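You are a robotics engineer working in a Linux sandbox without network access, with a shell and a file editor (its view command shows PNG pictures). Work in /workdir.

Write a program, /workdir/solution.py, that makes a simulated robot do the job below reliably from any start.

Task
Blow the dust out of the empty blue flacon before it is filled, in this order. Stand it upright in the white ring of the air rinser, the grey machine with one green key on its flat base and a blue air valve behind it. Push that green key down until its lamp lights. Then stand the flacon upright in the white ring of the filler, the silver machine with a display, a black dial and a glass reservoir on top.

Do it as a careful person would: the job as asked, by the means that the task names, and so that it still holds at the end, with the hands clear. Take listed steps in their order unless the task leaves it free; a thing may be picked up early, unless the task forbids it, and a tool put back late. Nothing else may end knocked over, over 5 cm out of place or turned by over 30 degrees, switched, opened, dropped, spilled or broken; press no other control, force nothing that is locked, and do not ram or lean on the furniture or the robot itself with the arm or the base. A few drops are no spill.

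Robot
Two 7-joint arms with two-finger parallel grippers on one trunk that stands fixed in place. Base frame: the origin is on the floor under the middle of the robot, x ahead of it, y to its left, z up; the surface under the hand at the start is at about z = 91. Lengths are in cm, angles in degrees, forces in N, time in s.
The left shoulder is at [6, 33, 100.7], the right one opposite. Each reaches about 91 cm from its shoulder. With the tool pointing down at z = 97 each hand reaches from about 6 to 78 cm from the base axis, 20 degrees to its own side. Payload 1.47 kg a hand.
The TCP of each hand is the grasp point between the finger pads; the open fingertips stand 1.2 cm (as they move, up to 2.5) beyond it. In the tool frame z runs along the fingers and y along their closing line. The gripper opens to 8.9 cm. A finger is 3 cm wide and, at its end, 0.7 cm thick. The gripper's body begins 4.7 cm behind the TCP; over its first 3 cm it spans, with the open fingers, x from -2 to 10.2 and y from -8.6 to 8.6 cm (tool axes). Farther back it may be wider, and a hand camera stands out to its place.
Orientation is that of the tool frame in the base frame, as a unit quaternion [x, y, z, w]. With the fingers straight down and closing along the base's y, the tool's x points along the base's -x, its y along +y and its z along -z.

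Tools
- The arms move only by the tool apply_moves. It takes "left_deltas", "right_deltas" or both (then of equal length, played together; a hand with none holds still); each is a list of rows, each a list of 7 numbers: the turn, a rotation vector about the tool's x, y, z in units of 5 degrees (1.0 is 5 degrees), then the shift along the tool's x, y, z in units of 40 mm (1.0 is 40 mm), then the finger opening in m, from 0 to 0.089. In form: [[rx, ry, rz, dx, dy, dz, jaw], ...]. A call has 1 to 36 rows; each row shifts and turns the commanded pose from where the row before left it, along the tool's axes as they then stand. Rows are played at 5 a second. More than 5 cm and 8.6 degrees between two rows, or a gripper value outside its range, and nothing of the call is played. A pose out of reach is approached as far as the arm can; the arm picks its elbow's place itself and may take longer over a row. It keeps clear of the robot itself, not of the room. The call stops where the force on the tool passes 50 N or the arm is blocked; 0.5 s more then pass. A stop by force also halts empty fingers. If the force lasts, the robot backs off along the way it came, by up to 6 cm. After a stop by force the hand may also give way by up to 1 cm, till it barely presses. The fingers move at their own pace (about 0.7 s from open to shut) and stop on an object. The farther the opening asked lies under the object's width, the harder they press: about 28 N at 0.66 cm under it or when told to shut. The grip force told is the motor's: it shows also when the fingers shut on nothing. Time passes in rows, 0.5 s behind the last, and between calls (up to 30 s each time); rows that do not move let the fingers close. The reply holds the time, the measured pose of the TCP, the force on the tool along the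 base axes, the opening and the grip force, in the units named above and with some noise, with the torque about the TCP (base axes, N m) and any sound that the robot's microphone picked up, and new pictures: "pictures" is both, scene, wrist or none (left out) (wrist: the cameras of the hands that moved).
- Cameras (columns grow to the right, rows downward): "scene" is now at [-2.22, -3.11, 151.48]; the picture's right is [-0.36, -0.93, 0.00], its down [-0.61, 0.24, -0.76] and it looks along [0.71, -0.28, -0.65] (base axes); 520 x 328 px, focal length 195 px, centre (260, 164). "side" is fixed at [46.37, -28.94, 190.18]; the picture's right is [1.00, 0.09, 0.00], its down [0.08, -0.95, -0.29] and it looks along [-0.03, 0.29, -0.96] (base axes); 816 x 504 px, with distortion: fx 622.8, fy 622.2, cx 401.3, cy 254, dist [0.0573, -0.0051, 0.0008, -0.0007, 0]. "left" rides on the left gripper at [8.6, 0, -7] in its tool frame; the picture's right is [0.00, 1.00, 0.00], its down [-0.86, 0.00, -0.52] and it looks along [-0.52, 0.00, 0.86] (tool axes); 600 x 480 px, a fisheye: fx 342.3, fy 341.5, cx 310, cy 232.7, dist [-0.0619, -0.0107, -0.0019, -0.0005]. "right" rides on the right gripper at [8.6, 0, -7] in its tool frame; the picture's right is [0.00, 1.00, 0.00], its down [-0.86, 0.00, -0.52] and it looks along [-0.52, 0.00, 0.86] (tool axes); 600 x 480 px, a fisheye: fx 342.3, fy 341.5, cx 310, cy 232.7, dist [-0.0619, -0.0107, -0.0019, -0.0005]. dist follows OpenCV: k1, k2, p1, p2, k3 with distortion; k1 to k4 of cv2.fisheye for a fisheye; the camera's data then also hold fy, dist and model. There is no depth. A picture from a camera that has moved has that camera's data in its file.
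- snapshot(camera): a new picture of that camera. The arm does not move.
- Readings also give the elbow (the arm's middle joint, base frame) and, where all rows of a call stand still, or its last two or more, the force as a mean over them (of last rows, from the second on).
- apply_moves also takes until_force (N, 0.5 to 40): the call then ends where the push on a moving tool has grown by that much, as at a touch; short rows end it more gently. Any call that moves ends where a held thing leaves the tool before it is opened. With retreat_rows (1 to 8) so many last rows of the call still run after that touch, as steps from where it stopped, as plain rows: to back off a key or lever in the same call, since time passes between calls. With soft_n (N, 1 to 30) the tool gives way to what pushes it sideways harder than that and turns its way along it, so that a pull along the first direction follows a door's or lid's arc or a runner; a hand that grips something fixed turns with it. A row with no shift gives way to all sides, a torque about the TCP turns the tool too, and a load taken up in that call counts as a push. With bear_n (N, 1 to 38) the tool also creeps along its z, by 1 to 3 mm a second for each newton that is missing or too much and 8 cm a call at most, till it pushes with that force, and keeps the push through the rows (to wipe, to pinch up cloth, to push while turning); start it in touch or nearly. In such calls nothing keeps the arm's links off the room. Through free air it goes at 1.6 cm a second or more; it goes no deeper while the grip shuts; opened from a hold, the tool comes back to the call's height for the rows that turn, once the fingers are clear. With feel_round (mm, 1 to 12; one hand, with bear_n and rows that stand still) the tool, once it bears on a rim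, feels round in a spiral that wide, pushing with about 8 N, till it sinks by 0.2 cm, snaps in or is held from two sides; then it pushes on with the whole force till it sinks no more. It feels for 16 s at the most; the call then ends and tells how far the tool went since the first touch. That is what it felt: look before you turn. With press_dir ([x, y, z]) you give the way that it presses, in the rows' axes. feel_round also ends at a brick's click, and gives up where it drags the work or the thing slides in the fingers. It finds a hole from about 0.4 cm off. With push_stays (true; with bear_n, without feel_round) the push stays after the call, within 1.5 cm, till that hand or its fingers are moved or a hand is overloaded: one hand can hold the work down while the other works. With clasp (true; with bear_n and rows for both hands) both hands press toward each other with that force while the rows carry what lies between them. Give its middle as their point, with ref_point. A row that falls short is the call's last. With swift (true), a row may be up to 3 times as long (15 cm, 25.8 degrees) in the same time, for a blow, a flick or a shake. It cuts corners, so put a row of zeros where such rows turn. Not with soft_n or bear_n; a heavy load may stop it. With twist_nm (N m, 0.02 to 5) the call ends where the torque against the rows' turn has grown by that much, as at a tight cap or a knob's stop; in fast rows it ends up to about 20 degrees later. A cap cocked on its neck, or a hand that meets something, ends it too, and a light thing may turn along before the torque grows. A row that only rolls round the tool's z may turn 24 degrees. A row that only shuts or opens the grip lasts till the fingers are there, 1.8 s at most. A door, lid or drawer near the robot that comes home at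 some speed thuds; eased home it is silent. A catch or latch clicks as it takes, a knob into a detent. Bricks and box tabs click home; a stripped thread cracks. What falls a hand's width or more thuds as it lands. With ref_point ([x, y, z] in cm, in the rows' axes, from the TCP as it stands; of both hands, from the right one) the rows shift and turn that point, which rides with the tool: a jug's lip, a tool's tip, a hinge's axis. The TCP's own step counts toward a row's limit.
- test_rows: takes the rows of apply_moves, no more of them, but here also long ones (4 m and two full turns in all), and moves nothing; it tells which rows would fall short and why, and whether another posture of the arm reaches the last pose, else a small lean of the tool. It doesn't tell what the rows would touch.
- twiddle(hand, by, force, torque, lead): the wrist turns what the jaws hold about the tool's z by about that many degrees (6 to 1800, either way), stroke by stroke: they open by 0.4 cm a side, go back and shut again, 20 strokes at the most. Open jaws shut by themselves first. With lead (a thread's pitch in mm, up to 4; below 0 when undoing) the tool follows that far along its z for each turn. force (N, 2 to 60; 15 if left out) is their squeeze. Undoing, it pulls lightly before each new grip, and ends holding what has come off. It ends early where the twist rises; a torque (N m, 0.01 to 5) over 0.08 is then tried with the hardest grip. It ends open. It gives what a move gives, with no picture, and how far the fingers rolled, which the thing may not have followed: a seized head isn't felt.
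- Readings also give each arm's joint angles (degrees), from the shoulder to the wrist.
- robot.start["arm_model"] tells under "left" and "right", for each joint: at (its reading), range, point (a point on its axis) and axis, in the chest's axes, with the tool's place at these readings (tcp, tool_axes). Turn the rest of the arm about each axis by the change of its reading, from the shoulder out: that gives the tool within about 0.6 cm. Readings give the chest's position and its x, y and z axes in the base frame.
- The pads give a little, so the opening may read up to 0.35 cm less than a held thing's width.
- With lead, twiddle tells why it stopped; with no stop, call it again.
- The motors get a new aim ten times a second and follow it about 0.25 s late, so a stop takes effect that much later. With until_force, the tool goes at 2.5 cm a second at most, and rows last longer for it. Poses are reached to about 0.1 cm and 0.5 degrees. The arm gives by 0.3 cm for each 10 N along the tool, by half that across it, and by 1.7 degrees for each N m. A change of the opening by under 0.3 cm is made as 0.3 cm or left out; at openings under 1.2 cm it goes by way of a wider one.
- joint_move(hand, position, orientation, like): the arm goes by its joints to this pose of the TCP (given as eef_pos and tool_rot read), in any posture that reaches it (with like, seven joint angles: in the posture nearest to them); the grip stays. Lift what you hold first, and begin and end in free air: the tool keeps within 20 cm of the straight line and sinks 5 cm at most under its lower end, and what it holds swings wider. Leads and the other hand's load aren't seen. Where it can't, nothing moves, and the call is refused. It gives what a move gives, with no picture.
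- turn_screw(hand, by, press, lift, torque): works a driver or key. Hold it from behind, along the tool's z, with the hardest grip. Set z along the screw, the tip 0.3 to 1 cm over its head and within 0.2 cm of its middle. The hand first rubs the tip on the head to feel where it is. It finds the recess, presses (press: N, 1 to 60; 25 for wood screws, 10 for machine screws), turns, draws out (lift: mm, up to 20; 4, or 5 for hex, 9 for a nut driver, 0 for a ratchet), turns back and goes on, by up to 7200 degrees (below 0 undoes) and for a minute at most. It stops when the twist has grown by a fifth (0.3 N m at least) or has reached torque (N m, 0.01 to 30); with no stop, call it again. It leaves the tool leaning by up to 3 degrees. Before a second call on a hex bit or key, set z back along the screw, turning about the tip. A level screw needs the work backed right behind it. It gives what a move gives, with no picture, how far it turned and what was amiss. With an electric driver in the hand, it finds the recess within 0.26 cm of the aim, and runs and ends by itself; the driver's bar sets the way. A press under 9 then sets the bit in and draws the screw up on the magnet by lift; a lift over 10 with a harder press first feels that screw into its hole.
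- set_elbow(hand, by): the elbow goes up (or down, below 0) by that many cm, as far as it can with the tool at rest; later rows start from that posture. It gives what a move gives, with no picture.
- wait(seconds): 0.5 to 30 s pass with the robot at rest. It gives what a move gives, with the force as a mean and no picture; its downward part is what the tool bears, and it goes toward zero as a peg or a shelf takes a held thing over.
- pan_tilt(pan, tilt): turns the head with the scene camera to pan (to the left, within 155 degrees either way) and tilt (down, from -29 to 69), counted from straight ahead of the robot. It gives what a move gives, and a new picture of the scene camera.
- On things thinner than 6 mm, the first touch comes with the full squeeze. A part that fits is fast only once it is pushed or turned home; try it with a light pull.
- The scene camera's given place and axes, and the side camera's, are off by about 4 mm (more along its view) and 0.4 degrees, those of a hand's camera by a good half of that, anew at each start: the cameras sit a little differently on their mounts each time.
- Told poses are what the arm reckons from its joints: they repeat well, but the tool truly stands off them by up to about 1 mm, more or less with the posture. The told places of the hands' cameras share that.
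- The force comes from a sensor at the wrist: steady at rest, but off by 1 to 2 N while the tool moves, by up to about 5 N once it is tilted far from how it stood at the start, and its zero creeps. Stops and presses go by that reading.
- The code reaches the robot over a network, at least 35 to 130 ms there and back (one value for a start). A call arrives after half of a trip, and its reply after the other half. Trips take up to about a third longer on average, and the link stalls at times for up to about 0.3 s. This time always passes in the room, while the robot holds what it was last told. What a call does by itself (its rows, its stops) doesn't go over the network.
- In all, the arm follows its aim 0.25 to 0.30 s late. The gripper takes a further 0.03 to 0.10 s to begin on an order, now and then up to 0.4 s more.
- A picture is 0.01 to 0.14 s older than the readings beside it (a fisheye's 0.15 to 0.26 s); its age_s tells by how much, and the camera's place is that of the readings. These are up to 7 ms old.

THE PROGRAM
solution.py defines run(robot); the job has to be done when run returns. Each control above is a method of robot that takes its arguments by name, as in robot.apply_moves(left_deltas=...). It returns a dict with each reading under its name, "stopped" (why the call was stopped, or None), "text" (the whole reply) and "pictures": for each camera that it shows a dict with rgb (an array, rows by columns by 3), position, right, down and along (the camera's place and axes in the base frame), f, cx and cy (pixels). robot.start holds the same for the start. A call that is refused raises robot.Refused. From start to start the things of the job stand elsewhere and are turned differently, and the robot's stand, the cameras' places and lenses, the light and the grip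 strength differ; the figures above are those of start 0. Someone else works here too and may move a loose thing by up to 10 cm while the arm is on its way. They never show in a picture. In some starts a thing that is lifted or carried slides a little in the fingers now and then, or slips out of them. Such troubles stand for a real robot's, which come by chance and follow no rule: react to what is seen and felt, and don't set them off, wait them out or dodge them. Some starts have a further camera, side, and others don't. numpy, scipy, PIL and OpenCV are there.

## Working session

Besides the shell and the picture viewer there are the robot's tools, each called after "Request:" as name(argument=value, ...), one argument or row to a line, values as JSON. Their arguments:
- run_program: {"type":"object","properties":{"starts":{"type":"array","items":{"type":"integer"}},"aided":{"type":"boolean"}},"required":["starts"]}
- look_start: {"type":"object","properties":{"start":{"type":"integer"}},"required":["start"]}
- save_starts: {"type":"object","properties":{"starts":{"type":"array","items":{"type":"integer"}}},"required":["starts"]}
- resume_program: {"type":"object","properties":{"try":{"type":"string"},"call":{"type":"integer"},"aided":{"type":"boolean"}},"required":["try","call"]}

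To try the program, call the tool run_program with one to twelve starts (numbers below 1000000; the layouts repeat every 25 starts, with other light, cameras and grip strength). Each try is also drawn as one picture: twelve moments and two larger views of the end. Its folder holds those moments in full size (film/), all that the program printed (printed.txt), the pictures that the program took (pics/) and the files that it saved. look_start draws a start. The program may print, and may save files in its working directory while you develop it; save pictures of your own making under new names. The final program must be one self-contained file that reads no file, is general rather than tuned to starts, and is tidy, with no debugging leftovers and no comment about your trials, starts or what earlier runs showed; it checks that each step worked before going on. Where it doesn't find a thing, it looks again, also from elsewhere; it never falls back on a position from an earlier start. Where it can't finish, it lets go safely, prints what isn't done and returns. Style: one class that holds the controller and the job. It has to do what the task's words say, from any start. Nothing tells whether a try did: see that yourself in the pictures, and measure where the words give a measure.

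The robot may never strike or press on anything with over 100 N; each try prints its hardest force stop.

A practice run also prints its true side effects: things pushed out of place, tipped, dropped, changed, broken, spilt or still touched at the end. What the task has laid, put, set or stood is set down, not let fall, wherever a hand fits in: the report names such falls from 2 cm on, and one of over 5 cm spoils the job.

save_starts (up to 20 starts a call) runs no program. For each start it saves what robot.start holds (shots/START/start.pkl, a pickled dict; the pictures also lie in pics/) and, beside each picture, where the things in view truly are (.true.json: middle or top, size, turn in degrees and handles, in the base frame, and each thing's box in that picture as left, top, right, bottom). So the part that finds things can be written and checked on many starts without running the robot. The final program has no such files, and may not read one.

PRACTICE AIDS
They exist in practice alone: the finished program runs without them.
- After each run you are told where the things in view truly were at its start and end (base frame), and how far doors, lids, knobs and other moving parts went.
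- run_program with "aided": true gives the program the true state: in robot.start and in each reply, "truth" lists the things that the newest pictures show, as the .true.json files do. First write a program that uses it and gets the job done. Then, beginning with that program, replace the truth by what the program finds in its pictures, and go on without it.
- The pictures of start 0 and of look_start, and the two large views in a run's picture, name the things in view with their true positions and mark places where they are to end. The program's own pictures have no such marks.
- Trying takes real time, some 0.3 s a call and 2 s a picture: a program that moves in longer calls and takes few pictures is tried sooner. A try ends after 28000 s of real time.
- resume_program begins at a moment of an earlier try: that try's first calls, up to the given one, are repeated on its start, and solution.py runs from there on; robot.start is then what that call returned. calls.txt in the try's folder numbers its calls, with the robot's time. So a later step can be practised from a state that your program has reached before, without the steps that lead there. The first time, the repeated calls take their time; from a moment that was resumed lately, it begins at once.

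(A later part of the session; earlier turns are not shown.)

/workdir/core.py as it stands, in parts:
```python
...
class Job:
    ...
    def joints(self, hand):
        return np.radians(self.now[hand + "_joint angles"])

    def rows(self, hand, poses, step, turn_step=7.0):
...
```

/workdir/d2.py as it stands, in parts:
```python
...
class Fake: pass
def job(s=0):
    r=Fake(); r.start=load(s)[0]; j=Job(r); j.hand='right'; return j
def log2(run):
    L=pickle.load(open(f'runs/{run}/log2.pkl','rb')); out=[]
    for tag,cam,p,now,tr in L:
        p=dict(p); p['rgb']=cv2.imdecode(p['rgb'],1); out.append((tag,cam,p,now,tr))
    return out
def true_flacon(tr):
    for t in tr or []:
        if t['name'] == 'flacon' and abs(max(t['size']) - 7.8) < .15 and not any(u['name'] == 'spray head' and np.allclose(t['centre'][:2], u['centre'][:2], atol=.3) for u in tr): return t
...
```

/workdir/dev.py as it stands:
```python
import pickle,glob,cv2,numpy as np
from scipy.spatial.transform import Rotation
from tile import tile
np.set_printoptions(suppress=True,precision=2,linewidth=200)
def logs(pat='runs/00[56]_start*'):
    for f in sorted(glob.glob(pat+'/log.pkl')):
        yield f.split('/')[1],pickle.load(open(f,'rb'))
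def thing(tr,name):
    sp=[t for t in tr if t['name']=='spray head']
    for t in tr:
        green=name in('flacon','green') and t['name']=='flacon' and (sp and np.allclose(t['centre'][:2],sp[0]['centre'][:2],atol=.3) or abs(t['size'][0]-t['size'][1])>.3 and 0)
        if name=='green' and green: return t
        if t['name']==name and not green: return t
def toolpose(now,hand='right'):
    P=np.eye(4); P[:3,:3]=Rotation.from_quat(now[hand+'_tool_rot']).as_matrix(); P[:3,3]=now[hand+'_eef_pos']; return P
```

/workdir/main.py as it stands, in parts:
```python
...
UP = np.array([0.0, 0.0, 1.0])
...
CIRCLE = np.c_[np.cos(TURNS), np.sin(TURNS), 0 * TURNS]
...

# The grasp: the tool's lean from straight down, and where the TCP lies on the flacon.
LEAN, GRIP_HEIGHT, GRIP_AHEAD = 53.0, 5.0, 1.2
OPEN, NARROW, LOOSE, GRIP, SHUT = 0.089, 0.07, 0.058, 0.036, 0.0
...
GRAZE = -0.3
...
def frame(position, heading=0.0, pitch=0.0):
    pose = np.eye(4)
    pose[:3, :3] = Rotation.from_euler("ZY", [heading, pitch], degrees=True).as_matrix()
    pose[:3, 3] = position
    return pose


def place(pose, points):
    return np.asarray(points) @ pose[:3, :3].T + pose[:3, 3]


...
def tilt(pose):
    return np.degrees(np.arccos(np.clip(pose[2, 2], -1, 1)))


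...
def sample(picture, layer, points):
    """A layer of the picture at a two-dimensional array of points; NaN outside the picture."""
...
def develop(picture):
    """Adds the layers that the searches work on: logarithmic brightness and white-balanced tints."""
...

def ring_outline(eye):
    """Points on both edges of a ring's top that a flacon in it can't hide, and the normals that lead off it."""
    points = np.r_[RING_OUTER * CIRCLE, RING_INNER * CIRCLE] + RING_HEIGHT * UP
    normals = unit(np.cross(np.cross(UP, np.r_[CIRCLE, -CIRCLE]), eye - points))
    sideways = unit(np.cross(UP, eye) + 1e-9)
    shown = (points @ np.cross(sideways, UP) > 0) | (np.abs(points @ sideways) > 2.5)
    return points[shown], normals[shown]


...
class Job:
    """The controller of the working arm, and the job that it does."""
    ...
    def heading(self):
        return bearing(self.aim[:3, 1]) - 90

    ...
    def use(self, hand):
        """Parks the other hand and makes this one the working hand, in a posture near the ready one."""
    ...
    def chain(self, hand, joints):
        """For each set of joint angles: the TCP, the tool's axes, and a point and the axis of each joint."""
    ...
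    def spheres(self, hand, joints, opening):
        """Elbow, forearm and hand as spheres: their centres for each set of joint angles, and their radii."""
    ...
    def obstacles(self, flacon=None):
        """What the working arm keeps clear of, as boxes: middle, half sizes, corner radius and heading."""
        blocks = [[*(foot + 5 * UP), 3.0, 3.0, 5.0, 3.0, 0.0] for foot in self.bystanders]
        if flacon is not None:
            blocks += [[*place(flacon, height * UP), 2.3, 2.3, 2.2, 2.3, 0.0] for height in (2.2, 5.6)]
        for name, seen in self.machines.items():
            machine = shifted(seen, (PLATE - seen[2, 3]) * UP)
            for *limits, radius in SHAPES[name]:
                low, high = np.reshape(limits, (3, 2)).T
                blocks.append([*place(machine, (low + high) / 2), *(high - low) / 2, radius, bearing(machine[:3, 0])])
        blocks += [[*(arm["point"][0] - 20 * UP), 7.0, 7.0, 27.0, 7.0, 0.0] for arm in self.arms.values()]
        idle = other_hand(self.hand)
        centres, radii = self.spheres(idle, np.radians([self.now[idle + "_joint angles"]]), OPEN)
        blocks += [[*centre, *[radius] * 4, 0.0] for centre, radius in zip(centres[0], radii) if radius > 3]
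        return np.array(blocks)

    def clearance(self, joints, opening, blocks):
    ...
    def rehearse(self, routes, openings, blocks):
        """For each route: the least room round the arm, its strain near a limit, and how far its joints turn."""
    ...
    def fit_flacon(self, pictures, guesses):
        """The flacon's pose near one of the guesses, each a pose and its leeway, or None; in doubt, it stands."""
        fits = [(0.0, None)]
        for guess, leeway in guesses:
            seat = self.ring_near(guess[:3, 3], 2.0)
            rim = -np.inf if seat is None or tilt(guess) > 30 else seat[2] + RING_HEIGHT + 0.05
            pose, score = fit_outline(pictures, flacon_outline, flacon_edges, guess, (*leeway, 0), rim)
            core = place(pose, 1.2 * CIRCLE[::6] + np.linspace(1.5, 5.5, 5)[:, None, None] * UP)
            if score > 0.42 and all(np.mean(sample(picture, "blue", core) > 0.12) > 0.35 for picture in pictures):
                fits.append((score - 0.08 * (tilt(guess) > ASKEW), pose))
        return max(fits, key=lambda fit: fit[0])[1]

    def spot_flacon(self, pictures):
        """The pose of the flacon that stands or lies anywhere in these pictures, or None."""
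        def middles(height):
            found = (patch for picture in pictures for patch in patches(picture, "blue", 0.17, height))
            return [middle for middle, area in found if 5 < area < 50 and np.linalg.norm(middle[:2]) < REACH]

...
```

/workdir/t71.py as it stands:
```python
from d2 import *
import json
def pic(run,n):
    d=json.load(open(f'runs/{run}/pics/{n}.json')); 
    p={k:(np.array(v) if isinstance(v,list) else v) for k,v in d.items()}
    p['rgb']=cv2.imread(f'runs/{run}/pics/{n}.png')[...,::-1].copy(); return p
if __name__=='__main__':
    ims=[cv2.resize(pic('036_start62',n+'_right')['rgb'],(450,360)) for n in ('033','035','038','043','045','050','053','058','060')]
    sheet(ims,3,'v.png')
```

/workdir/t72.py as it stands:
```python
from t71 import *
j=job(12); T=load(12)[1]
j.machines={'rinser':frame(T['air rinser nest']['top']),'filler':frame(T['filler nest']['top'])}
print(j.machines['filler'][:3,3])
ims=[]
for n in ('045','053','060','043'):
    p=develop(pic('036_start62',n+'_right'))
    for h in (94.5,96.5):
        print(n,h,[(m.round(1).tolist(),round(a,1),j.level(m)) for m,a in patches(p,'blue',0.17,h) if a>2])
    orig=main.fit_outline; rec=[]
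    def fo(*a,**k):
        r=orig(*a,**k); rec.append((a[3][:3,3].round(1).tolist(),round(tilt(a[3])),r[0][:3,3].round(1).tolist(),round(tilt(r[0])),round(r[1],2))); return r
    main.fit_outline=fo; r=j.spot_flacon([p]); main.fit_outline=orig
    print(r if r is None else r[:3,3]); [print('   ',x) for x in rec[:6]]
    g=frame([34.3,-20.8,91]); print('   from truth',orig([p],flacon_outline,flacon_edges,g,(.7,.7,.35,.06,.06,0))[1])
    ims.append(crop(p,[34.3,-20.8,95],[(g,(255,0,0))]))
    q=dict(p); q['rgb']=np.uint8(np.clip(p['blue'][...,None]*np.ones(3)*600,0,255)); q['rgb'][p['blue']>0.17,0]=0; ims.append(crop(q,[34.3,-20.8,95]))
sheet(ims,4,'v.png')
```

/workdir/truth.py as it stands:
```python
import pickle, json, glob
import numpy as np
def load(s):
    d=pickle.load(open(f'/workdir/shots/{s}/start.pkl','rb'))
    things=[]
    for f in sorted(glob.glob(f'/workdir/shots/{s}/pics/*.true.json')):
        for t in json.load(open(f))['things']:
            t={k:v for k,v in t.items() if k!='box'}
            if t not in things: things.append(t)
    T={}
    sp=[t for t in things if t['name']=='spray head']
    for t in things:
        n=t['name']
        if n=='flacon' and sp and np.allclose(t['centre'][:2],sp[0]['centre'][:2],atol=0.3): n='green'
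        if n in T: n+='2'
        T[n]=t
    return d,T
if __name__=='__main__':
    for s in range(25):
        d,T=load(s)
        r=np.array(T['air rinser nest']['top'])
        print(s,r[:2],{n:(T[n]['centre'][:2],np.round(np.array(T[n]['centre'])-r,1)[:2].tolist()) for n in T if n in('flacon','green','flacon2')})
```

View /workdir/v.png

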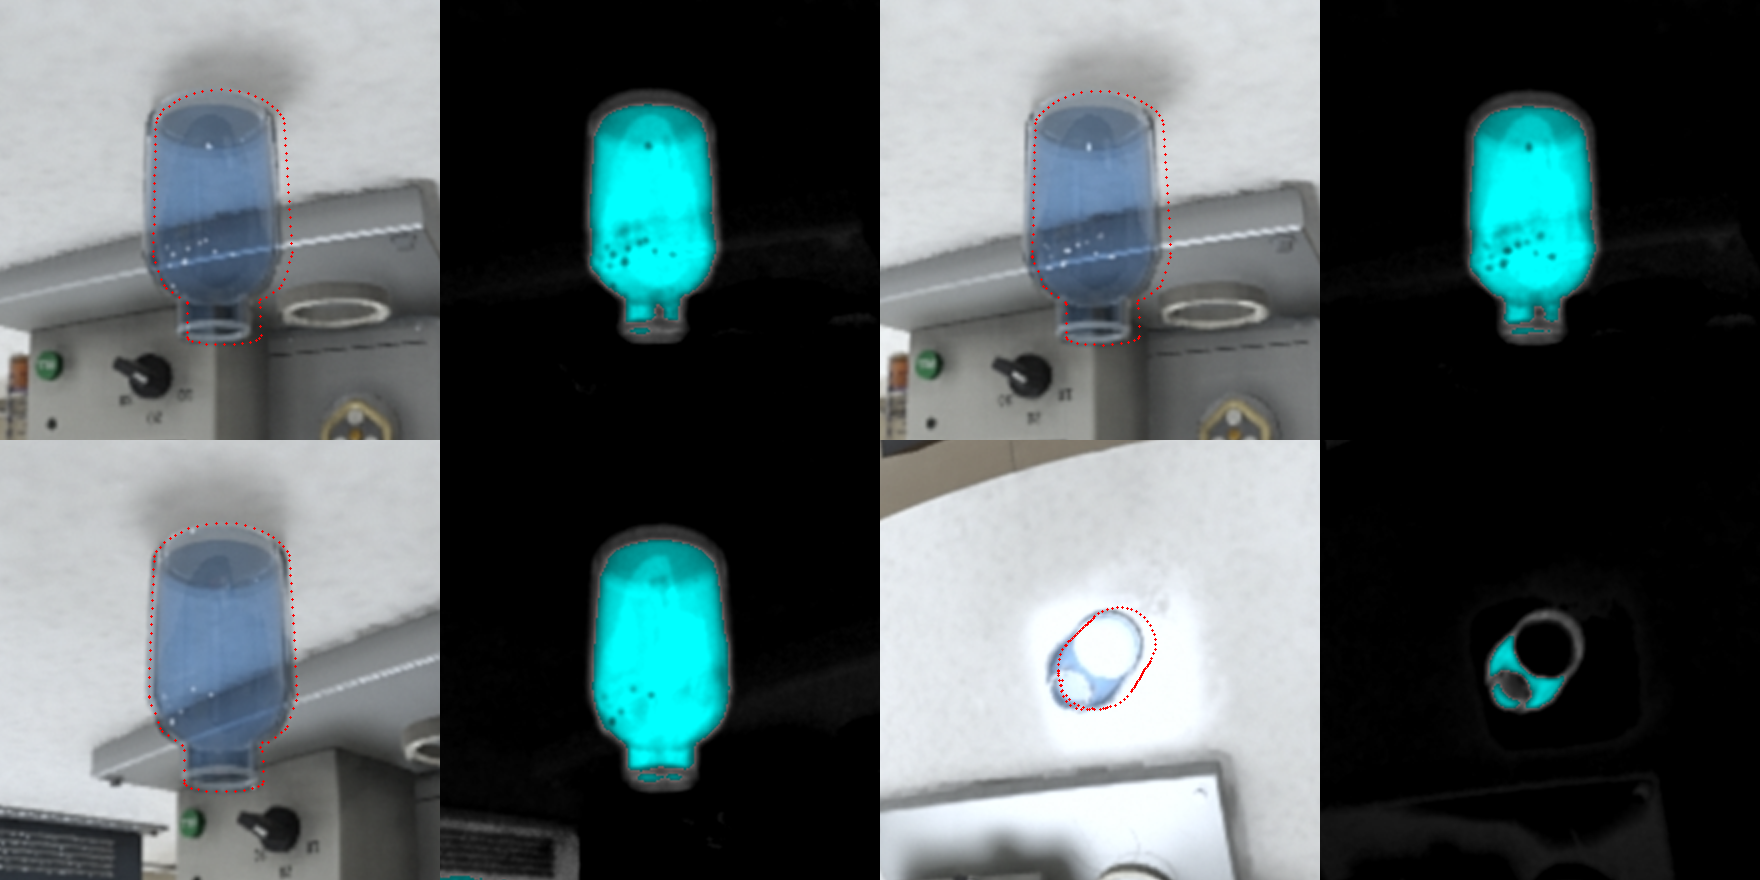

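```bash
cd /workdir; cat main.py wrap2.py > solution.py; python -c "import solution"
```

```text
(no output)
```

Request:
resume_program(
  try="035_start62",
  call=24,
  aided=true,
)

```text
start 62: the program ran to its end; ended at 349 s after 171 calls; force stops 0; side effects: none; picture: runs/037_start62/film.png
truly, at the start (base frame, cm): flacon middle [34.1, -36.5, 94.9], turned -145.0 degrees; air rinser nest top [52.0, 18.0, 93.0], turned -90.0 degrees; blow key of the air rinser middle [46.5, 11.4, 93.4], slid to -0.0 (shut 0.0, open 0.3); filler nest top [52.0, -23.0, 93.0], turned -90.0 degrees; air valve of the air rinser middle [65.8, 18.0, 113.5], turned to 90.0 degrees (shut 0.0, open 90.0); polishing cloth middle [32.7, 34.3, 91.1], its own corners [[41.0, 25.4, 91.1], [41.5, 42.1, 91.2], [24.8, 42.8, 91.1], [24.3, 26.1, 91.2]], 100% lying open; dose dial of the flacon filler middle [47.9, -32.8, 97.2], turned to 0.0 degrees (shut 0.0, open 120.0); power switch of the flacon filler middle [51.6, -41.0, 105.9], turned to -0.0 degrees (shut 0.0, open 50.0); top left bottling bench drawer middle [47.7, 13.6, 78.7], slid to 0.0 (shut 0.0, open 47.5)
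truly, at the end (base frame, cm): flacon middle [52.0, -22.9, 96.9], turned -8.0 degrees; air rinser nest top [52.0, 18.0, 93.0], turned -90.0 degrees; blow key of the air rinser middle [46.5, 11.4, 93.4], slid to -0.0 (shut 0.0, open 0.3); filler nest top [52.0, -23.0, 93.0], turned -90.0 degrees; polishing cloth middle [32.7, 34.3, 91.1], its own corners [[41.0, 25.4, 91.1], [41.5, 42.1, 91.2], [24.8, 42.8, 91.1], [24.3, 26.1, 91.2]], 100% lying open; dose dial of the flacon filler middle [47.9, -32.8, 97.2], turned to 0.0 degrees (shut 0.0, open 120.0); power switch of the flacon filler middle [51.6, -41.0, 105.9], turned to -0.0 degrees (shut 0.0, open 50.0); fill key of the flacon filler middle [48.6, -40.5, 95.8], slid to -0.0 (shut 0.0, open 0.3); air valve of the air rinser middle [65.8, 18.0, 113.5], turned to 90.0 degrees (shut 0.0, open 90.0)
truly, parts that move: blow key of the air rinser slides from 0 (shut) to 3 (open) mm: -0 at the start, -0 to 3 on the way, -0 at the end; air valve of the air rinser turns from 0 (shut) to 90 (open) degrees: 90 at the start, 90 to 90 on the way, 90 at the end; dose dial of the flacon filler turns from 0 (shut) to 120 (open) degrees: 0 at the start, 0 to 0 on the way, 0 at the end; power switch of the flacon filler turns from 0 (shut) to 50 (open) degrees: -0 at the start, -0 to -0 on the way, -0 at the end; top left bottling bench drawer slides from 0 (shut) to 475 (open) mm: 0 at the start, 0 to 0 on the way, 0 at the end; fill key of the flacon filler slides from 0 (shut) to 3 (open) mm: -0 at the start, -0 to -0 on the way, -0 at the end; second left bottling bench drawer slides from 0 (shut) to 475 (open) mm: 0 at the start, 0 to 0 on the way, 0 at the end; pump switch of the vacuum tester turns from 0 (shut) to 50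 (open) degrees: -0 at the start, -0 to -0 on the way, -0 at the end
Setback: a move fell short.
Setback: a move fell short.
Setback: a move fell short.
Setback: a move fell short.
Setback: a move fell short.
Setback: the carry was stopped (stopped in row 5 (right hand): the held thing left the tool; the commanded pos
Done: the flacon is blown out and stands in the filler's ring.
time
349.1
```

```bash
cd /workdir; cp main.py solution.py; d=$(ls -d runs/037*); echo $d; cut -c1-420 $d/out.txt | head -50
```

```text
runs/037_start62
 39.5 move/go/go_to_post left [ 24.  42. 125.] h 25 lean 0 miss 0.1 [  37  -48  -21   99  -19  125 -144] elbow [ -7.5  45.6 124.1]
 43.1 move/go/go_to_post right [ 34. -10. 122.] h -5 lean 28 miss 0.0 [  65  -32   -6  111  -28   87 -117] elbow [  2.  -43.1 128.4]
 44.7 move/go/go_to_post right [ 34. -10. 122.] h -5 lean 28 miss 0.0 [  65  -32   -6  111  -28   87 -117] elbow [  1.9 -43.1 128.4]
 48.0 move/go/hover right [ 21.8 -20.5 106. ] h -30 lean 53 miss 0.1 [ 62 -58  24 155 -31  94 -76] elbow [ -6.4 -51.8 120.2]
 51.8 move/go/hover right [ 22.5 -15.8 106. ] h -45 lean 53 miss 19.0 [ 54 -49  41 122 -21 122 -75] elbow [ -8.5 -46.7 122.8]
     TEXT ["right hand out of reach, approached as far as the arm can: row 7 (row 7: the arm would meet the robot's body; short by 0.4 cm and 1.0 degrees)", "right joints allow a turn about the tool's z of: [0.0, 0.0]"]
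Setback: a move fell short.
 53.9 get_clear/run/run right [  8.1 -18.6 117.9] h -36 lean 53 miss 0.0 [ 54 -49  41 122 -21 122 -75] elbow [ -8.4 -46.7 122.8]
 56.8 move/go/go_to_post right [ 34. -10. 122.] h -5 lean 28 miss 0.1 [  62  -31   -4  111  -27   87 -118] elbow [  1.3 -42.6 128.5]
 61.9 move/go/hover right [ 20.6 -23.  106. ] h -15 lean 53 miss 0.1 [ 78 -76  20 163 -34  98 -87] elbow [ -1.5 -59.3 112.5]
 66.4 move/go/hover right [ 22.8 -16.2 106. ] h -45 lean 53 miss 19.1 [ 51 -51  42 122 -20 120 -78] elbow [ -9.4 -46.7 122.2]
     TEXT ["right hand out of reach, approached as far as the arm can: row 10 (row 10: the arm would meet the robot's body; short by 1.2 cm and 5.0 degrees)", "right joints allow a turn about the tool's z of: [120.0, -170.0]"]
Setback: a move fell short.
 68.5 get_clear/run/run right [  8.2 -18.4 118. ] h -35 lean 53 miss 0.0 [ 52 -51  42 122 -20 120 -78] elbow [ -9.4 -46.7 122.2]
 71.8 move/go/go_to_post right [ 33. -10. 122.] h -5 lean 3 miss 0.0 [  57  -19  -11   93   -6  103 -130] elbow [  4.4 -37.3 130.1]
 76.8 move/go/hover right [ 20.  -21.3 106. ] h -15 lean 53 miss 0.1 [ 74 -73  23 161 -31  95 -86] elbow [ -3.2 -58.  114. ]
 80.4 move/go/hover right [ 20.  -21.3 106. ] h -15 lean 53 miss 0.1 [ 74 -73  23 161 -31  95 -86] elbow [ -3.2 -58.  114. ]
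 95.1 move/go/hover right [ 28.8 -18.8 100.6] h 111 lean -37 miss 25.5 [ 36 -76  52 134 -20 110 -44] elbow [-18.9 -45.7 111. ]
     TEXT ["right hand out of reach, approached as far as the arm can: row 1 (row 1: the arm would meet the robot's body; short by 0.3 cm and 7.0 degrees)", "right joints allow a turn about the tool's z of: [0.0, -230.0]"]
Setback: a move fell short.
 97.2 get_clear/run/run right [  8.8 -20.6 116.3] h -62 lean 66 miss 0.0 [ 36 -76  52 134 -20 110 -44] elbow [-18.9 -45.7 111. ]
101.7 move/go/go_to_post right [ 33. -10. 122.] h -5 lean 3 miss 0.1 [  60  -19  -13   93   -7  103 -129] elbow [  4.7 -37.6 130.1]
106.5 move/go/hover right [ 20.  -21.2 106. ] h -15 lean 53 miss 0.1 [ 75 -72  22 161 -32  96 -85] elbow [ -2.6 -57.9 114.6]
109.2 move/go/hover right [ 20.1 -21.3 106. ] h -15 lean 53 miss 0.1 [ 75 -72  22 161 -32  96 -85] elbow [ -2.6 -58.  114.5]
120.0 move/go/hover right [ 28.8 -18.9 100.6] h 112 lean -37 miss 25.5 [ 38 -73  53 134 -21 112 -42] elbow [-18.  -46.2 112.3]
     TEXT ["right hand out of reach, approached as far as the arm can: row 1 (row 1: the arm would meet the robot's body; short by 0.3 cm and 7.0 degrees)", "right joints allow a turn about the tool's z of: [0.0, -220.0]"]
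Setback: a move fell short.
122.1 get_clear/run/run right [  8.7 -20.6 116.3] h -61 lean 67 miss 0.0 [ 38 -73  53 134 -21 112 -42] elbow [-18.  -46.2 112.3]
125.3 move/go/go_to_post right [ 32. -22. 122.] h -35 lean 22 miss 0.1 [  53  -38   -5  111  -26  103 -103] elbow [ -1.9 -44.4 127. ]
128.1 move/go/hover right [ 20.1 -21.2 106. ] h -15 lean 53 miss 0.1 [ 68 -74  25 162 -29  92 -90] elbow [ -5.9 -57.2 113.2]
130.9 move/go/hover right [ 20.2 -21.2 106. ] h -15 lean 53 miss 0.1 [ 68 -74  25 162 -29  92 -90] elbow [ -5.9 -57.2 113.2]
142.5 move/go/hover right [ 29.1 -18.7 100.4] h 110 lean -37 miss 25.8 [ 33 -79  52 134 -18 109 -49] elbow [-19.9 -44.8 109.4]
     TEXT ["right hand out of reach, approached as far as the arm can: row 1 (row 1: the arm would meet the robot's body; short by 0.3 cm and 6.0 degrees)", "right joints allow a turn about the tool's z of: [0.0, -220.0]"]
Setback: a move fell short.
144.6 get_clear/run/run right [  8.9 -20.5 116.3] h -60 lean 67 miss 0.0 [ 33 -79  52 134 -18 109 -49] elbow [-19.9 -44.8 109.4]
147.8 move/go/go_to_post right [ 32. -22. 122.] h -35 lean 22 miss 0.1 [  45  -38   -1  112  -23  100 -106] elbow [ -3.6 -42.9 127.1]
150.9 move/go/hover right [ 20.1 -21.3 106. ] h -15 lean 53 miss 0.1 [ 64 -78  28 162 -26  89 -94] elbow [ -8.4 -56.7 111.4]
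154.2 move/go/hover right [ 20.1 -21.2 106. ] h -15 lean 53 miss 0.2 [ 64 -78  28 162 -26  89 -94] elbow [ -8.5 -56.6 111.6]
173.1 move/go/hover right [ 28.9 -18.7 100.5] h 111 lean -37 miss 0.3 [ 10 -36  39 140 -12  83 113] elbow [ -8.2 -32.1 126.8]
180.6 move/set_upright/close_in right [ 30.7 -23.3  94.1] h 111 lean -37 miss 0.2 [  8 -36  37 153 -15  70 114] elbow [ -8.1 -31.9 126.9]
186.4 move/set_upright/close_in right [ 30.8 -23.8  99.1] h 111 lean -12 miss 0.2 [ 12 -44  14 149  -2  74  93] elbow [-10.5 -35.2 125.4]
204.1 move/set_upright/close_in right [34.1 -1.7 99.1] h -45 lean 55 miss 0.2 [ 10  16  69 114 -56 102 -41] elbow [ 14.9 -26.4 128.3]
209.3 set_upright/close_in/stand_in right [34.1 -1.7 94.9] h -45 lean 55 miss 1.5 [ 13  20  67 116 -58 101 -37] elbow [ 16.5 -25.5 127.5]
     TEXT ["right joints allow a turn about the tool's z of: [210.0, -150.0]", "stopped in row 23 (right hand): the force on the tool changed by as much as was asked; the commanded pose now lies on the row's line, as far along as the tool got"]
215.7 get_clear/set_upright/close_in right [ 34.1  -1.4 107. ] h -45 lean 56 miss 0.1 [  7   7  71 108 -51 104 -52] elbow [ 10.5 -27.4 129.6]
218.5 move/go/go_to_post right [ 32. -22. 122.] h -35 lean 22 miss 0.2 [  18  -39   12  112  -12   96 -119] elbow [ -8.2 -36.4 126.6]
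224.2 move/go/measure_ring right [ 45.3  17.1 105. ] h 10 lean 53 miss 0.1 [ 21  14  45 106 -73  51 -85] elbow [ 14.8 -25.6 128.2]
226.9 move/go/hover right [ 28.5   0.1 106. ] h -20 lean 53 miss 0.1 [ 28 -22  48 129 -38  74 -73] elbow [ -2.5 -33.2 129.2]
230.1 move/grasp/stand_in right [ 31.3  -1.1 103. ] h -20 lean 53 miss 0.1 [ 27 -21  46 134 -42  68 -71] elbow [ -1.8 -32.7 129.4]
232.1 move/grasp/stand_in right [ 32.3  -1.5 100.5] h -20 lean 53 miss 0.1 [ 25 -18  46 136 -45  65 -67] elbow [ -0.8 -32.  129.7]
```

```bash
cd /workdir; cat > probe.py <<'EOF'

import pickle
def run(robot):
    j = Job(robot); j.use('right'); rnd = np.random.default_rng(1); out = []
    start = j.aim.copy(); now = {k: v for k, v in j.now.items() if k not in ('pictures', 'truth')}
    for k in range(260):
        goal = frame([rnd.uniform(2, 30), rnd.uniform(-48, 22), rnd.uniform(96, 130)], rnd.uniform(-110, 110), 180 - rnd.uniform(-37, 62))
        axes, shift = start[:3, :3], goal[:3, 3] - start[:3, 3]
        turn = Rotation.from_matrix(axes.T @ goal[:3, :3]).as_rotvec(degrees=True); count = 30; rows = []
        for part in np.arange(count) / count:
            turned = axes @ Rotation.from_rotvec(turn * part, degrees=True).as_matrix()
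            rows.append([*(turn / count / 5).tolist(), *(shift @ turned / count / 4).tolist(), OPEN])
        r = robot.test_rows(right_deltas=rows)
        out.append((goal, r['text']))
    pickle.dump((start, now, robot.start['arm_model'], out), open('probe.pkl', 'wb'))
    print(list(r.keys())); print(out[0][1][:400])
EOF
cat main.py probe.py > solution.py; python -c "import solution"
```

```text
(no output)
```

Request:
run_program(
  starts=[12],
  aided=true,
)

```text
start 12: the program ran to its end; ended at 18 s after 262 calls; force stops 0; side effects: none; picture: runs/038_start12/film.png
truly, at the start (base frame, cm): flacon middle [34.1, -36.5, 94.9], turned -145.0 degrees; air rinser nest top [52.0, 18.0, 93.0], turned -90.0 degrees; blow key of the air rinser middle [46.5, 11.4, 93.4], slid to -0.0 (shut 0.0, open 0.3); filler nest top [52.0, -23.0, 93.0], turned -90.0 degrees; power switch of the flacon filler middle [51.6, -41.0, 105.9], turned to -0.0 degrees (shut 0.0, open 50.0); dose dial of the flacon filler middle [47.9, -32.8, 97.2], turned to 0.0 degrees (shut 0.0, open 120.0); air valve of the air rinser middle [65.8, 18.0, 113.5], turned to 90.0 degrees (shut 0.0, open 90.0); fill key of the flacon filler middle [48.6, -40.5, 95.8], slid to -0.0 (shut 0.0, open 0.3); polishing cloth middle [32.7, 34.3, 91.1], its own corners [[41.0, 25.4, 91.1], [41.5, 42.1, 91.2], [24.8, 42.8, 91.1], [24.3, 26.1, 91.2]], 100% lying open; top left bottling bench drawer middle [47.7, 13.6, 78.7], slid to 0.0 (shut 0.0, open 47.5)
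truly, at the end (base frame, cm): flacon middle [34.1, -36.5, 94.9], turned -145.0 degrees; air rinser nest top [52.0, 18.0, 93.0], turned -90.0 degrees; blow key of the air rinser middle [46.5, 11.4, 93.4], slid to -0.0 (shut 0.0, open 0.3); filler nest top [52.0, -23.0, 93.0], turned -90.0 degrees; polishing cloth middle [32.7, 34.3, 91.1], its own corners [[41.0, 25.4, 91.1], [41.5, 42.1, 91.2], [24.8, 42.8, 91.1], [24.3, 26.1, 91.2]], 100% lying open; dose dial of the flacon filler middle [47.9, -32.8, 97.2], turned to 0.0 degrees (shut 0.0, open 120.0); power switch of the flacon filler middle [51.6, -41.0, 105.9], turned to -0.0 degrees (shut 0.0, open 50.0); fill key of the flacon filler middle [48.6, -40.5, 95.8], slid to -0.0 (shut 0.0, open 0.3); air valve of the air rinser middle [65.8, 18.0, 113.5], turned to 90.0 degrees (shut 0.0, open 90.0)
truly, parts that move: blow key of the air rinser slides from 0 (shut) to 3 (open) mm: -0 at the start, -0 to -0 on the way, -0 at the end; power switch of the flacon filler turns from 0 (shut) to 50 (open) degrees: -0 at the start, -0 to -0 on the way, -0 at the end; dose dial of the flacon filler turns from 0 (shut) to 120 (open) degrees: 0 at the start, 0 to 0 on the way, 0 at the end; air valve of the air rinser turns from 0 (shut) to 90 (open) degrees: 90 at the start, 90 to 90 on the way, 90 at the end; fill key of the flacon filler slides from 0 (shut) to 3 (open) mm: -0 at the start, -0 to -0 on the way, -0 at the end; top left bottling bench drawer slides from 0 (shut) to 475 (open) mm: 0 at the start, 0 to 0 on the way, 0 at the end
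['stopped', 'text', 'right hand would fall short', 'truth', 'pictures']
right hand would fall short: row 25, 26, 27, 28, 29, 30 (row 25: joint 1 at its end (1 is at the shoulder); short by 0.5 cm and 1.0 degrees; another posture of the arm reaches the last pose)
```

```bash
cd /workdir; cp main.py solution.py; python - <<'EOF'
import pickle,re,collections
s,now,am,out=pickle.load(open('runs/038_start12/probe.pkl','rb'))
c=collections.Counter(re.sub(r'[-\d.]+','N',t)[:260] for g,t in out)
for k,v in c.most_common(14): print(v,k)
EOF
```

```text
213 every row is in reach
3 right hand would fall short: row N, N, N, N (row N: the arm would meet the robot's body; short by N cm and N degrees; no clear posture reaches the last pose from here)
2 right hand would fall short: row N, N, N, N, N, N, N, N (row N: joint N, N at its end (N is at the shoulder); short by N cm and N degrees; another posture of the arm reaches the last pose)
2 right hand would fall short: row N, N, N (row N: the arm would meet the robot's body; short by N cm and N degrees; no clear posture reaches the last pose from here)
2 right hand would fall short: row N, N, N, N, N, N, N, N, N, N, N (row N: the arm would meet the robot's body; short by N cm and N degrees; another posture of the arm reaches the last pose)
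2 right hand would fall short: row N, N, N, N, N (row N: the arm is stretched; short by N cm and N degrees; no clear posture reaches the last pose from here; it does with the tool turned by [N, N, N] degrees about the base axes)
2 right hand would fall short: row N, N, N, N, N, N, N, N, N, N, N, N, N (row N: the arm is stretched; short by N cm and N degrees; no clear posture reaches the last pose from here)
2 right hand would fall short: row N, N (row N: the arm would meet the robot's body; short by N cm and N degrees; no clear posture reaches the last pose from here; it does with the tool turned by [N, N, N] degrees about the base axes)
1 right hand would fall short: row N, N, N, N, N, N (row N: joint N at its end (N is at the shoulder); short by N cm and N degrees; another posture of the arm reaches the last pose)
1 right hand would fall short: row N, N, N, N, N (row N: the arm would meet the robot's body; short by N cm and N degrees; no clear posture reaches the last pose from here; it does with the tool turned by [N, N, N] degrees about the base axes)
1 right hand would fall short: row N, N, N, N, N, N (row N: the arm would meet the robot's body; short by N cm and N degrees; no clear posture reaches the last pose from here; it does with the tool turned by [N, N, N] degrees about the base axes)
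1 right hand would fall short: row N, N (row N: joint N, N at its end (N is at the shoulder); short by N cm and N degrees; another posture of the arm reaches the last pose)
1 right hand would fall short: row N (row N: the arm would meet the other arm; short by N cm and N degrees; no clear posture reaches the last pose from here; it does with the tool turned by [N, N, N] degrees about the base axes)
1 right hand would fall short: row N, N, N, N, N, N, N, N (row N: the arm would meet the robot's body; short by N cm and N degrees; no clear posture reaches the last pose from here)
```

```bash
cd /workdir; cat > t73.py <<'EOF'
from d2 import *
import re
s,now,am,out=pickle.load(open('runs/038_start12/probe.pkl','rb'))
j=job(12); j.now={**j.now,**now}; j.aim=s
def joints_along(goal):
    rec=[]; orig=j.clearance
    def cl(joints,o,b): rec.append(joints[0].copy()); return orig(joints,o,b)
    j.clearance=cl
    turn=Rotation.from_matrix(s[:3,:3].T@goal[:3,:3]).as_rotvec(); poses=[]
    for k in range(1,31):
        P=frame(s[:3,3]+(goal-s)[:3,3]*k/30); P[:3,:3]=s[:3,:3]@Rotation.from_rotvec(turn*k/30).as_matrix(); poses.append(P)
    room,_,_=j.rehearse([poses],[OPEN]*30,j.obstacles()); del j.clearance
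    assert len(rec)==30,len(rec)
    return np.array(rec),room[0]
data=[]
for g,t in out:
    J,room=joints_along(g); m=re.search(r'\(row (\d+): ([^;]*);',t)
    data.append((J,room,int(m.group(1)) if m else 31,m.group(2) if m else 'ok'))
pickle.dump(data,open('t73.pkl','wb'))
b=j.obstacles()
for J,room,row,why in data:
    if 'body' in why:
        c,r=j.spheres('right',J[row-1:row],OPEN); c=c[0]
        d=np.hypot(c[:,0]+10,c[:,1])-r; k=np.argmin(d)
        print(row,'model room there %.1f'%j.clearance(J[row-1:row],OPEN,b)[0],'to mast axis %.1f'%d[k],c[k],r[k],'tcp',j.chain('right',J[row-1:row])[0][0])
import collections
print(collections.Counter((why[:18],room>GRAZE) for J,room,row,why in data))
ok=sorted((np.min(np.hypot(c[...,0]+10,c[...,1])-r)) for c,r in (j.spheres('right',J[:row-1],OPEN) for J,room,row,why in data if row>1)); print(np.round(ok[:25],1))
EOF
python t73.py
```

```text
26 model room there 11.6 to mast axis 10.7 [  1.52 -11.4  147.12] 5.5 tcp [  9.92 -13.68 125.83]
25 model room there -2.7 to mast axis 36.2 [  5.21 -33.71 113.14] 0.8 tcp [ 13.32 -36.98 107.87]
28 model room there -1.7 to mast axis 20.0 [  5.33 -14.02 106.89] 0.8 tcp [  7.22 -21.93 100.7 ]
23 model room there -1.6 to mast axis 25.5 [  7.78 -19.33 110.22] 0.8 tcp [ 15.14 -23.66 104.61]
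28 model room there -1.9 to mast axis 38.9 [  9.29 -33.78 107.38] 0.0 tcp [ 14.21 -44.17 100.33]
20 model room there -2.6 to mast axis 36.4 [  8.53 -32.26 108.94] 0.8 tcp [ 15.71 -33.93 106.22]
29 model room there -0.6 to mast axis 41.9 [  9.73 -37.83 107.9 ] 0.8 tcp [ 14.48 -45.   102.39]
20 model room there -2.1 to mast axis 31.8 [  6.62 -28.02 112.4 ] 0.8 tcp [ 14.06 -32.11 106.7 ]
30 model room there 6.6 to mast axis 1.1 [ -2.15  -2.05 128.61] 7.0 tcp [ 14.16  12.96 109.05]
28 model room there -1.3 to mast axis 20.5 [  4.16 -15.87 106.61] 0.8 tcp [  8.38 -22.76 100.36]
27 model room there -1.7 to mast axis 27.7 [  2.2  -25.77 111.95] 0.8 tcp [  9.19 -31.63 107.34]
22 model room there -0.5 to mast axis 32.8 [ 10.67 -26.51 108.08] 0.8 tcp [ 18.66 -28.82 102.14]
26 model room there 3.6 to mast axis 42.6 [ 17.25 -33.73 108.84] 0.8 tcp [ 24.71 -37.87 103.22]
27 model room there -1.8 to mast axis 23.5 [  4.47 -18.53 111.1 ] 0.0 tcp [ 10.06 -21.05  99.09]
21 model room there -2.6 to mast axis 30.2 [ 11.11 -21.64 112.89] 0.0 tcp [ 16.65 -30.72 104.61]
29 model room there 12.2 to mast axis 1.8 [ -3.02  -2.01 133.13] 5.5 tcp [  9.29  -8.31 114.75]
29 model room there 12.6 to mast axis 5.4 [  0.34  -3.5  145.54] 5.5 tcp [  7.46   0.37 124.01]
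27 model room there 11.4 to mast axis 2.4 [ -2.56  -2.55 114.42] 5.5 tcp [ 15.78  -2.44 100.54]
19 model room there -2.6 to mast axis 31.9 [ 14.51 -21.69 111.28] 0.8 tcp [ 21.71 -27.28 106.66]
25 model room there 0.4 to mast axis 32.1 [ 12.54 -24.03 106.69] 0.8 tcp [ 17.5  -31.21 101.38]
27 model room there -1.5 to mast axis 30.3 [  2.81 -27.43 112.81] 0.0 tcp [ 13.31 -29.84 104.71]
Counter({('ok', np.True_): 176, ('ok', np.False_): 37, ('the arm would meet', np.False_): 18, ('the arm is stretch', np.False_): 12, ('joint 2, 7 at its ', np.False_): 5, ('the arm would meet', np.True_): 5, ('joint 1, 7 at its ', np.False_): 4, ('joint 7 at its end', np.False_): 2, ('joint 1 at its end', np.False_): 1})
[0.6 1.3 1.5 2.  2.7 3.  3.3 3.3 3.6 3.9 4.  4.3 4.5 4.6 5.5 5.7 6.  6.2 6.2 6.8 7.2 7.3 7.7 7.8 8.1]
```

```bash
cd /workdir; cat > t74.py <<'EOF'
from t71 import *
import glob,os
j=job(12)
for J in ([54,-49,41,122,-21,122,-75],[36,-76,52,134,-20,110,-44],[51,-51,42,122,-20,120,-78]):
    c,r=j.spheres('right',np.radians([J]),OPEN); c=c[0]; d=np.hypot(c[:,0]+10,c[:,1])-r; k=np.argmin(d); print(d[k],c[k],r[k])
for run in sorted(glob.glob('runs/03[05]_start*')):
    f=sorted(glob.glob(run+'/pics/00[1-9]_right.png'))[0]
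    im=cv2.imread(f)[...,::-1]; p=develop(pic(run[5:],os.path.basename(f)[:-4])); L=np.exp(p['light'])-12
    print(run, np.percentile(L,[60,75,85,95,99,99.9]).round(), im.reshape(-1,3).max(0), 'top tint', im[L>=np.percentile(L,99.7)].mean(0).round())
EOF
python t74.py
```

```text
2.991507912461886 [ -6.66  -7.81 131.55] 5.5
3.2052920349294958 [ -8.94  -8.64 124.94] 5.5
2.835094857119296 [ -6.81  -7.7  131.71] 5.5
runs/030_start47 [134. 196. 205. 210. 214. 224.] [235 233 232] top tint [217. 226. 228.]
runs/030_start48 [146. 184. 250. 254. 255. 255.] [255 255 255] top tint [255. 255. 255.]
runs/030_start49 [156. 211. 220. 238. 253. 255.] [255 255 255] top tint [255. 255. 255.]
runs/030_start50 [154. 218. 225. 240. 255. 255.] [255 255 255] top tint [255. 255. 255.]
runs/030_start53 [149. 213. 218. 235. 248. 252.] [251 255 255] top tint [247. 255. 255.]
runs/030_start55 [141. 164. 220. 236. 245. 249.] [255 255 255] top tint [254. 252. 243.]
runs/035_start51 [189. 253. 254. 255. 255. 255.] [255 255 255] top tint [255. 255. 255.]
runs/035_start52 [136. 187. 211. 221. 230. 235.] [255 246 240] top tint [250. 236. 222.]
runs/035_start54 [149. 211. 218. 230. 245. 247.] [242 255 255] top tint [236. 249. 255.]
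runs/035_start56 [140. 206. 213. 218. 238. 240.] [248 244 241] top tint [244. 240. 237.]
runs/035_start57 [146. 200. 216. 222. 231. 249.] [255 255 249] top tint [251. 251. 244.]
runs/035_start58 [145. 199. 206. 222. 239. 248.] [255 255 255] top tint [248. 249. 248.]
runs/035_start59 [150. 223. 233. 241. 255. 255.] [255 255 255] top tint [255. 255. 255.]
runs/035_start60 [146. 212. 221. 233. 247. 255.] [255 255 255] top tint [255. 255. 255.]
runs/035_start61 [154. 216. 231. 245. 254. 255.] [255 255 255] top tint [255. 255. 255.]
runs/035_start62 [136. 192. 210. 224. 248. 249.] [243 251 255] top tint [242. 250. 255.]
runs/035_start63 [167. 239. 251. 255. 255. 255.] [255 255 255] top tint [255. 255. 255.]
runs/035_start64 [153. 213. 222. 230. 241. 249.] [255 255 255] top tint [247. 246. 253.]
```

```bash
cd /workdir; python - <<'EOF'
s=open('main.py').read()
s=s.replace('''def ring_outline(eye):''','''def shows_blue(picture, pose):
    """Whether the picture is blue inside a flacon at this pose, where glare has not washed out its tint."""
    core = place(pose, 1.2 * CIRCLE[::6] + np.linspace(1.5, 5.5, 5)[:, None, None] * UP)
    glare = np.mean(sample(picture, "light", core) > np.percentile(picture["light"], 99.9) - 0.05)
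    return np.mean(sample(picture, "blue", core) > 0.12) > max(0.35 * (1 - glare), 0.1)


def ring_outline(eye):''')
s=s.replace('''            core = place(pose, 1.2 * CIRCLE[::6] + np.linspace(1.5, 5.5, 5)[:, None, None] * UP)
            if score > 0.42 and all(np.mean(sample(picture, "blue", core) > 0.12) > 0.35 for picture in pictures):
''','''            if score > 0.42 and all(shows_blue(picture, pose) for picture in pictures):
''')
s=s.replace("if 5 < area < 50 and","if 3 < area < 50 and")
s=s.replace('''
# The grasp: the tool's lean''','''# The robot's own mast and head as boxes: middle, half sizes, corner radius and heading.
MAST_AND_HEAD = [[-10.0, 0.0, 115.0, 4.0, 4.0, 30.0, 4.0, 0.0], [-10.0, 0.0, 151.0, 12.0, 12.0, 8.0, 12.0, 0.0]]

# The grasp: the tool's lean''')
s=s.replace('''        blocks = [[*(foot + 5 * UP), 3.0, 3.0, 5.0, 3.0, 0.0] for foot in self.bystanders]
''','''        blocks = MAST_AND_HEAD + [[*(foot + 5 * UP), 3.0, 3.0, 5.0, 3.0, 0.0] for foot in self.bystanders]
''')
open('main.py','w').write(s)
EOF
diff main_v10.py main.py; python t73.py | tail -2; python t72.py | grep -A1 '^043 96'; nproc; ls runs/*/log2.pkl | wc -l
cat > t75.py <<'EOF'
from d2 import *
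import main_v10 as old, sys
from multiprocessing import Pool
cv2.setNumThreads(1)
def one(run):
    res=[]; s=int(run.split('start')[1])%25; T=load(s)[1]
    try: L=log2(run)
    except Exception as e: return res
    for k,(tag,cam,p,now,tr) in enumerate(L):
        if tag not in ('survey','hover'): continue
        t=true_flacon(tr); row=[run,k,tag,cam,t and t['tilt']]; p=develop(p)
        for M in (old,main):
            r=Fake(); r.start=load(s)[0]; j=M.Job(r); j.hand='right'
            j.machines={'rinser':frame(T['air rinser nest']['top']),'filler':frame(T['filler nest']['top'])}
            f=j.spot_flacon([p])
            row.append(None if f is None else (round(float(np.linalg.norm(place(f,3.9*UP)-t['centre'])),1) if t else 99, round(tilt(f))))
        res.append(row)
    return res
if __name__=='__main__':
    runs=[f.split('/')[1] for f in sorted(glob.glob('runs/*/log2.pkl'))][-60:]
    with Pool(4) as P: R=sum(P.map(one,runs,1),[])
    print(len(R),'pictures')
    for r in R:
        if r[-1]!=r[-2]: print(r)
EOF
OMP_NUM_THREADS=1 OPENBLAS_NUM_THREADS=1 timeout 560 python t75.py
```

```text
54a55,56
> # The robot's own mast and head as boxes: middle, half sizes, corner radius and heading.
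> MAST_AND_HEAD = [[-10.0, 0.0, 115.0, 4.0, 4.0, 30.0, 4.0, 0.0], [-10.0, 0.0, 151.0, 12.0, 12.0, 8.0, 12.0, 0.0]]
234a237,243
> def shows_blue(picture, pose):
>     """Whether the picture is blue inside a flacon at this pose, where glare has not washed out its tint."""
>     core = place(pose, 1.2 * CIRCLE[::6] + np.linspace(1.5, 5.5, 5)[:, None, None] * UP)
>     glare = np.mean(sample(picture, "light", core) > np.percentile(picture["light"], 99.9) - 0.05)
>     return np.mean(sample(picture, "blue", core) > 0.12) > max(0.35 * (1 - glare), 0.1)
> 
> 
464c473
<         blocks = [[*(foot + 5 * UP), 3.0, 3.0, 5.0, 3.0, 0.0] for foot in self.bystanders]
---
>         blocks = MAST_AND_HEAD + [[*(foot + 5 * UP), 3.0, 3.0, 5.0, 3.0, 0.0] for foot in self.bystanders]
560,561c569
<             core = place(pose, 1.2 * CIRCLE[::6] + np.linspace(1.5, 5.5, 5)[:, None, None] * UP)
<             if score > 0.42 and all(np.mean(sample(picture, "blue", core) > 0.12) > 0.35 for picture in pictures):
---
>             if score > 0.42 and all(shows_blue(picture, pose) for picture in pictures):
569c577
<             return [middle for middle, area in found if 5 < area < 50 and np.linalg.norm(middle[:2]) < REACH]
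---
>             return [middle for middle, area in found if 3 < area < 50 and np.linalg.norm(middle[:2]) < REACH]
Counter({('ok', np.True_): 156, ('ok', np.False_): 57, ('the arm would meet', np.False_): 23, ('the arm is stretch', np.False_): 12, ('joint 2, 7 at its ', np.False_): 5, ('joint 1, 7 at its ', np.False_): 4, ('joint 7 at its end', np.False_): 2, ('joint 1 at its end', np.False_): 1})
[0.6 1.3 1.5 2.  2.7 3.  3.3 3.3 3.6 3.9 4.  4.3 4.5 4.6 5.5 5.7 6.  6.2 6.2 6.8 7.2 7.3 7.7 7.8 8.1]
043 96.5 [([34.3, -21.4, 96.5], np.float64(4.4), 91.0), ([59.2, -72.8, 96.5], np.float64(12.2), 91.0)]
[ 34.29 -21.5   90.96]
2
80
```

```bash
cd /workdir; python - <<'EOF'
s=open('t75.py').read()
s=s[:s.index("if __name__")]+'''if __name__=='__main__':
    runs=[f.split('/')[1] for f in sorted(glob.glob('runs/*/log2.pkl'))][::-1]; n=0
    with Pool(2) as P:
        for R in P.imap(one,runs):
            n+=len(R)
            for r in R:
                if r[-1]!=r[-2]: print(n,r,flush=True)
    print(n,'pictures')
'''
open('t75.py','w').write(s)
EOF
OMP_NUM_THREADS=1 OPENBLAS_NUM_THREADS=1 python t75.py > t75.txt 2>&1; cat t75.txt
```

```text
Still running in the background as job /tmp/bash_jobs.1000/027028f4b3f2 (pid 9035).
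```

```bash
cd /workdir; cat t75.txt
```

```text
24 ['028_start2', 52, 'hover', 'right', 72, None, (0.4, 73)]
173 ['022_start23', 14, 'hover', 'right', 74, (1.9, 74), (0.5, 89)]
960 pictures
```

```bash
cd /workdir; cp main.py main_v11.py; cp main.py solution.py; python -c "import solution"; awk 'length>120' solution.py | wc -l
```

```text
0
```

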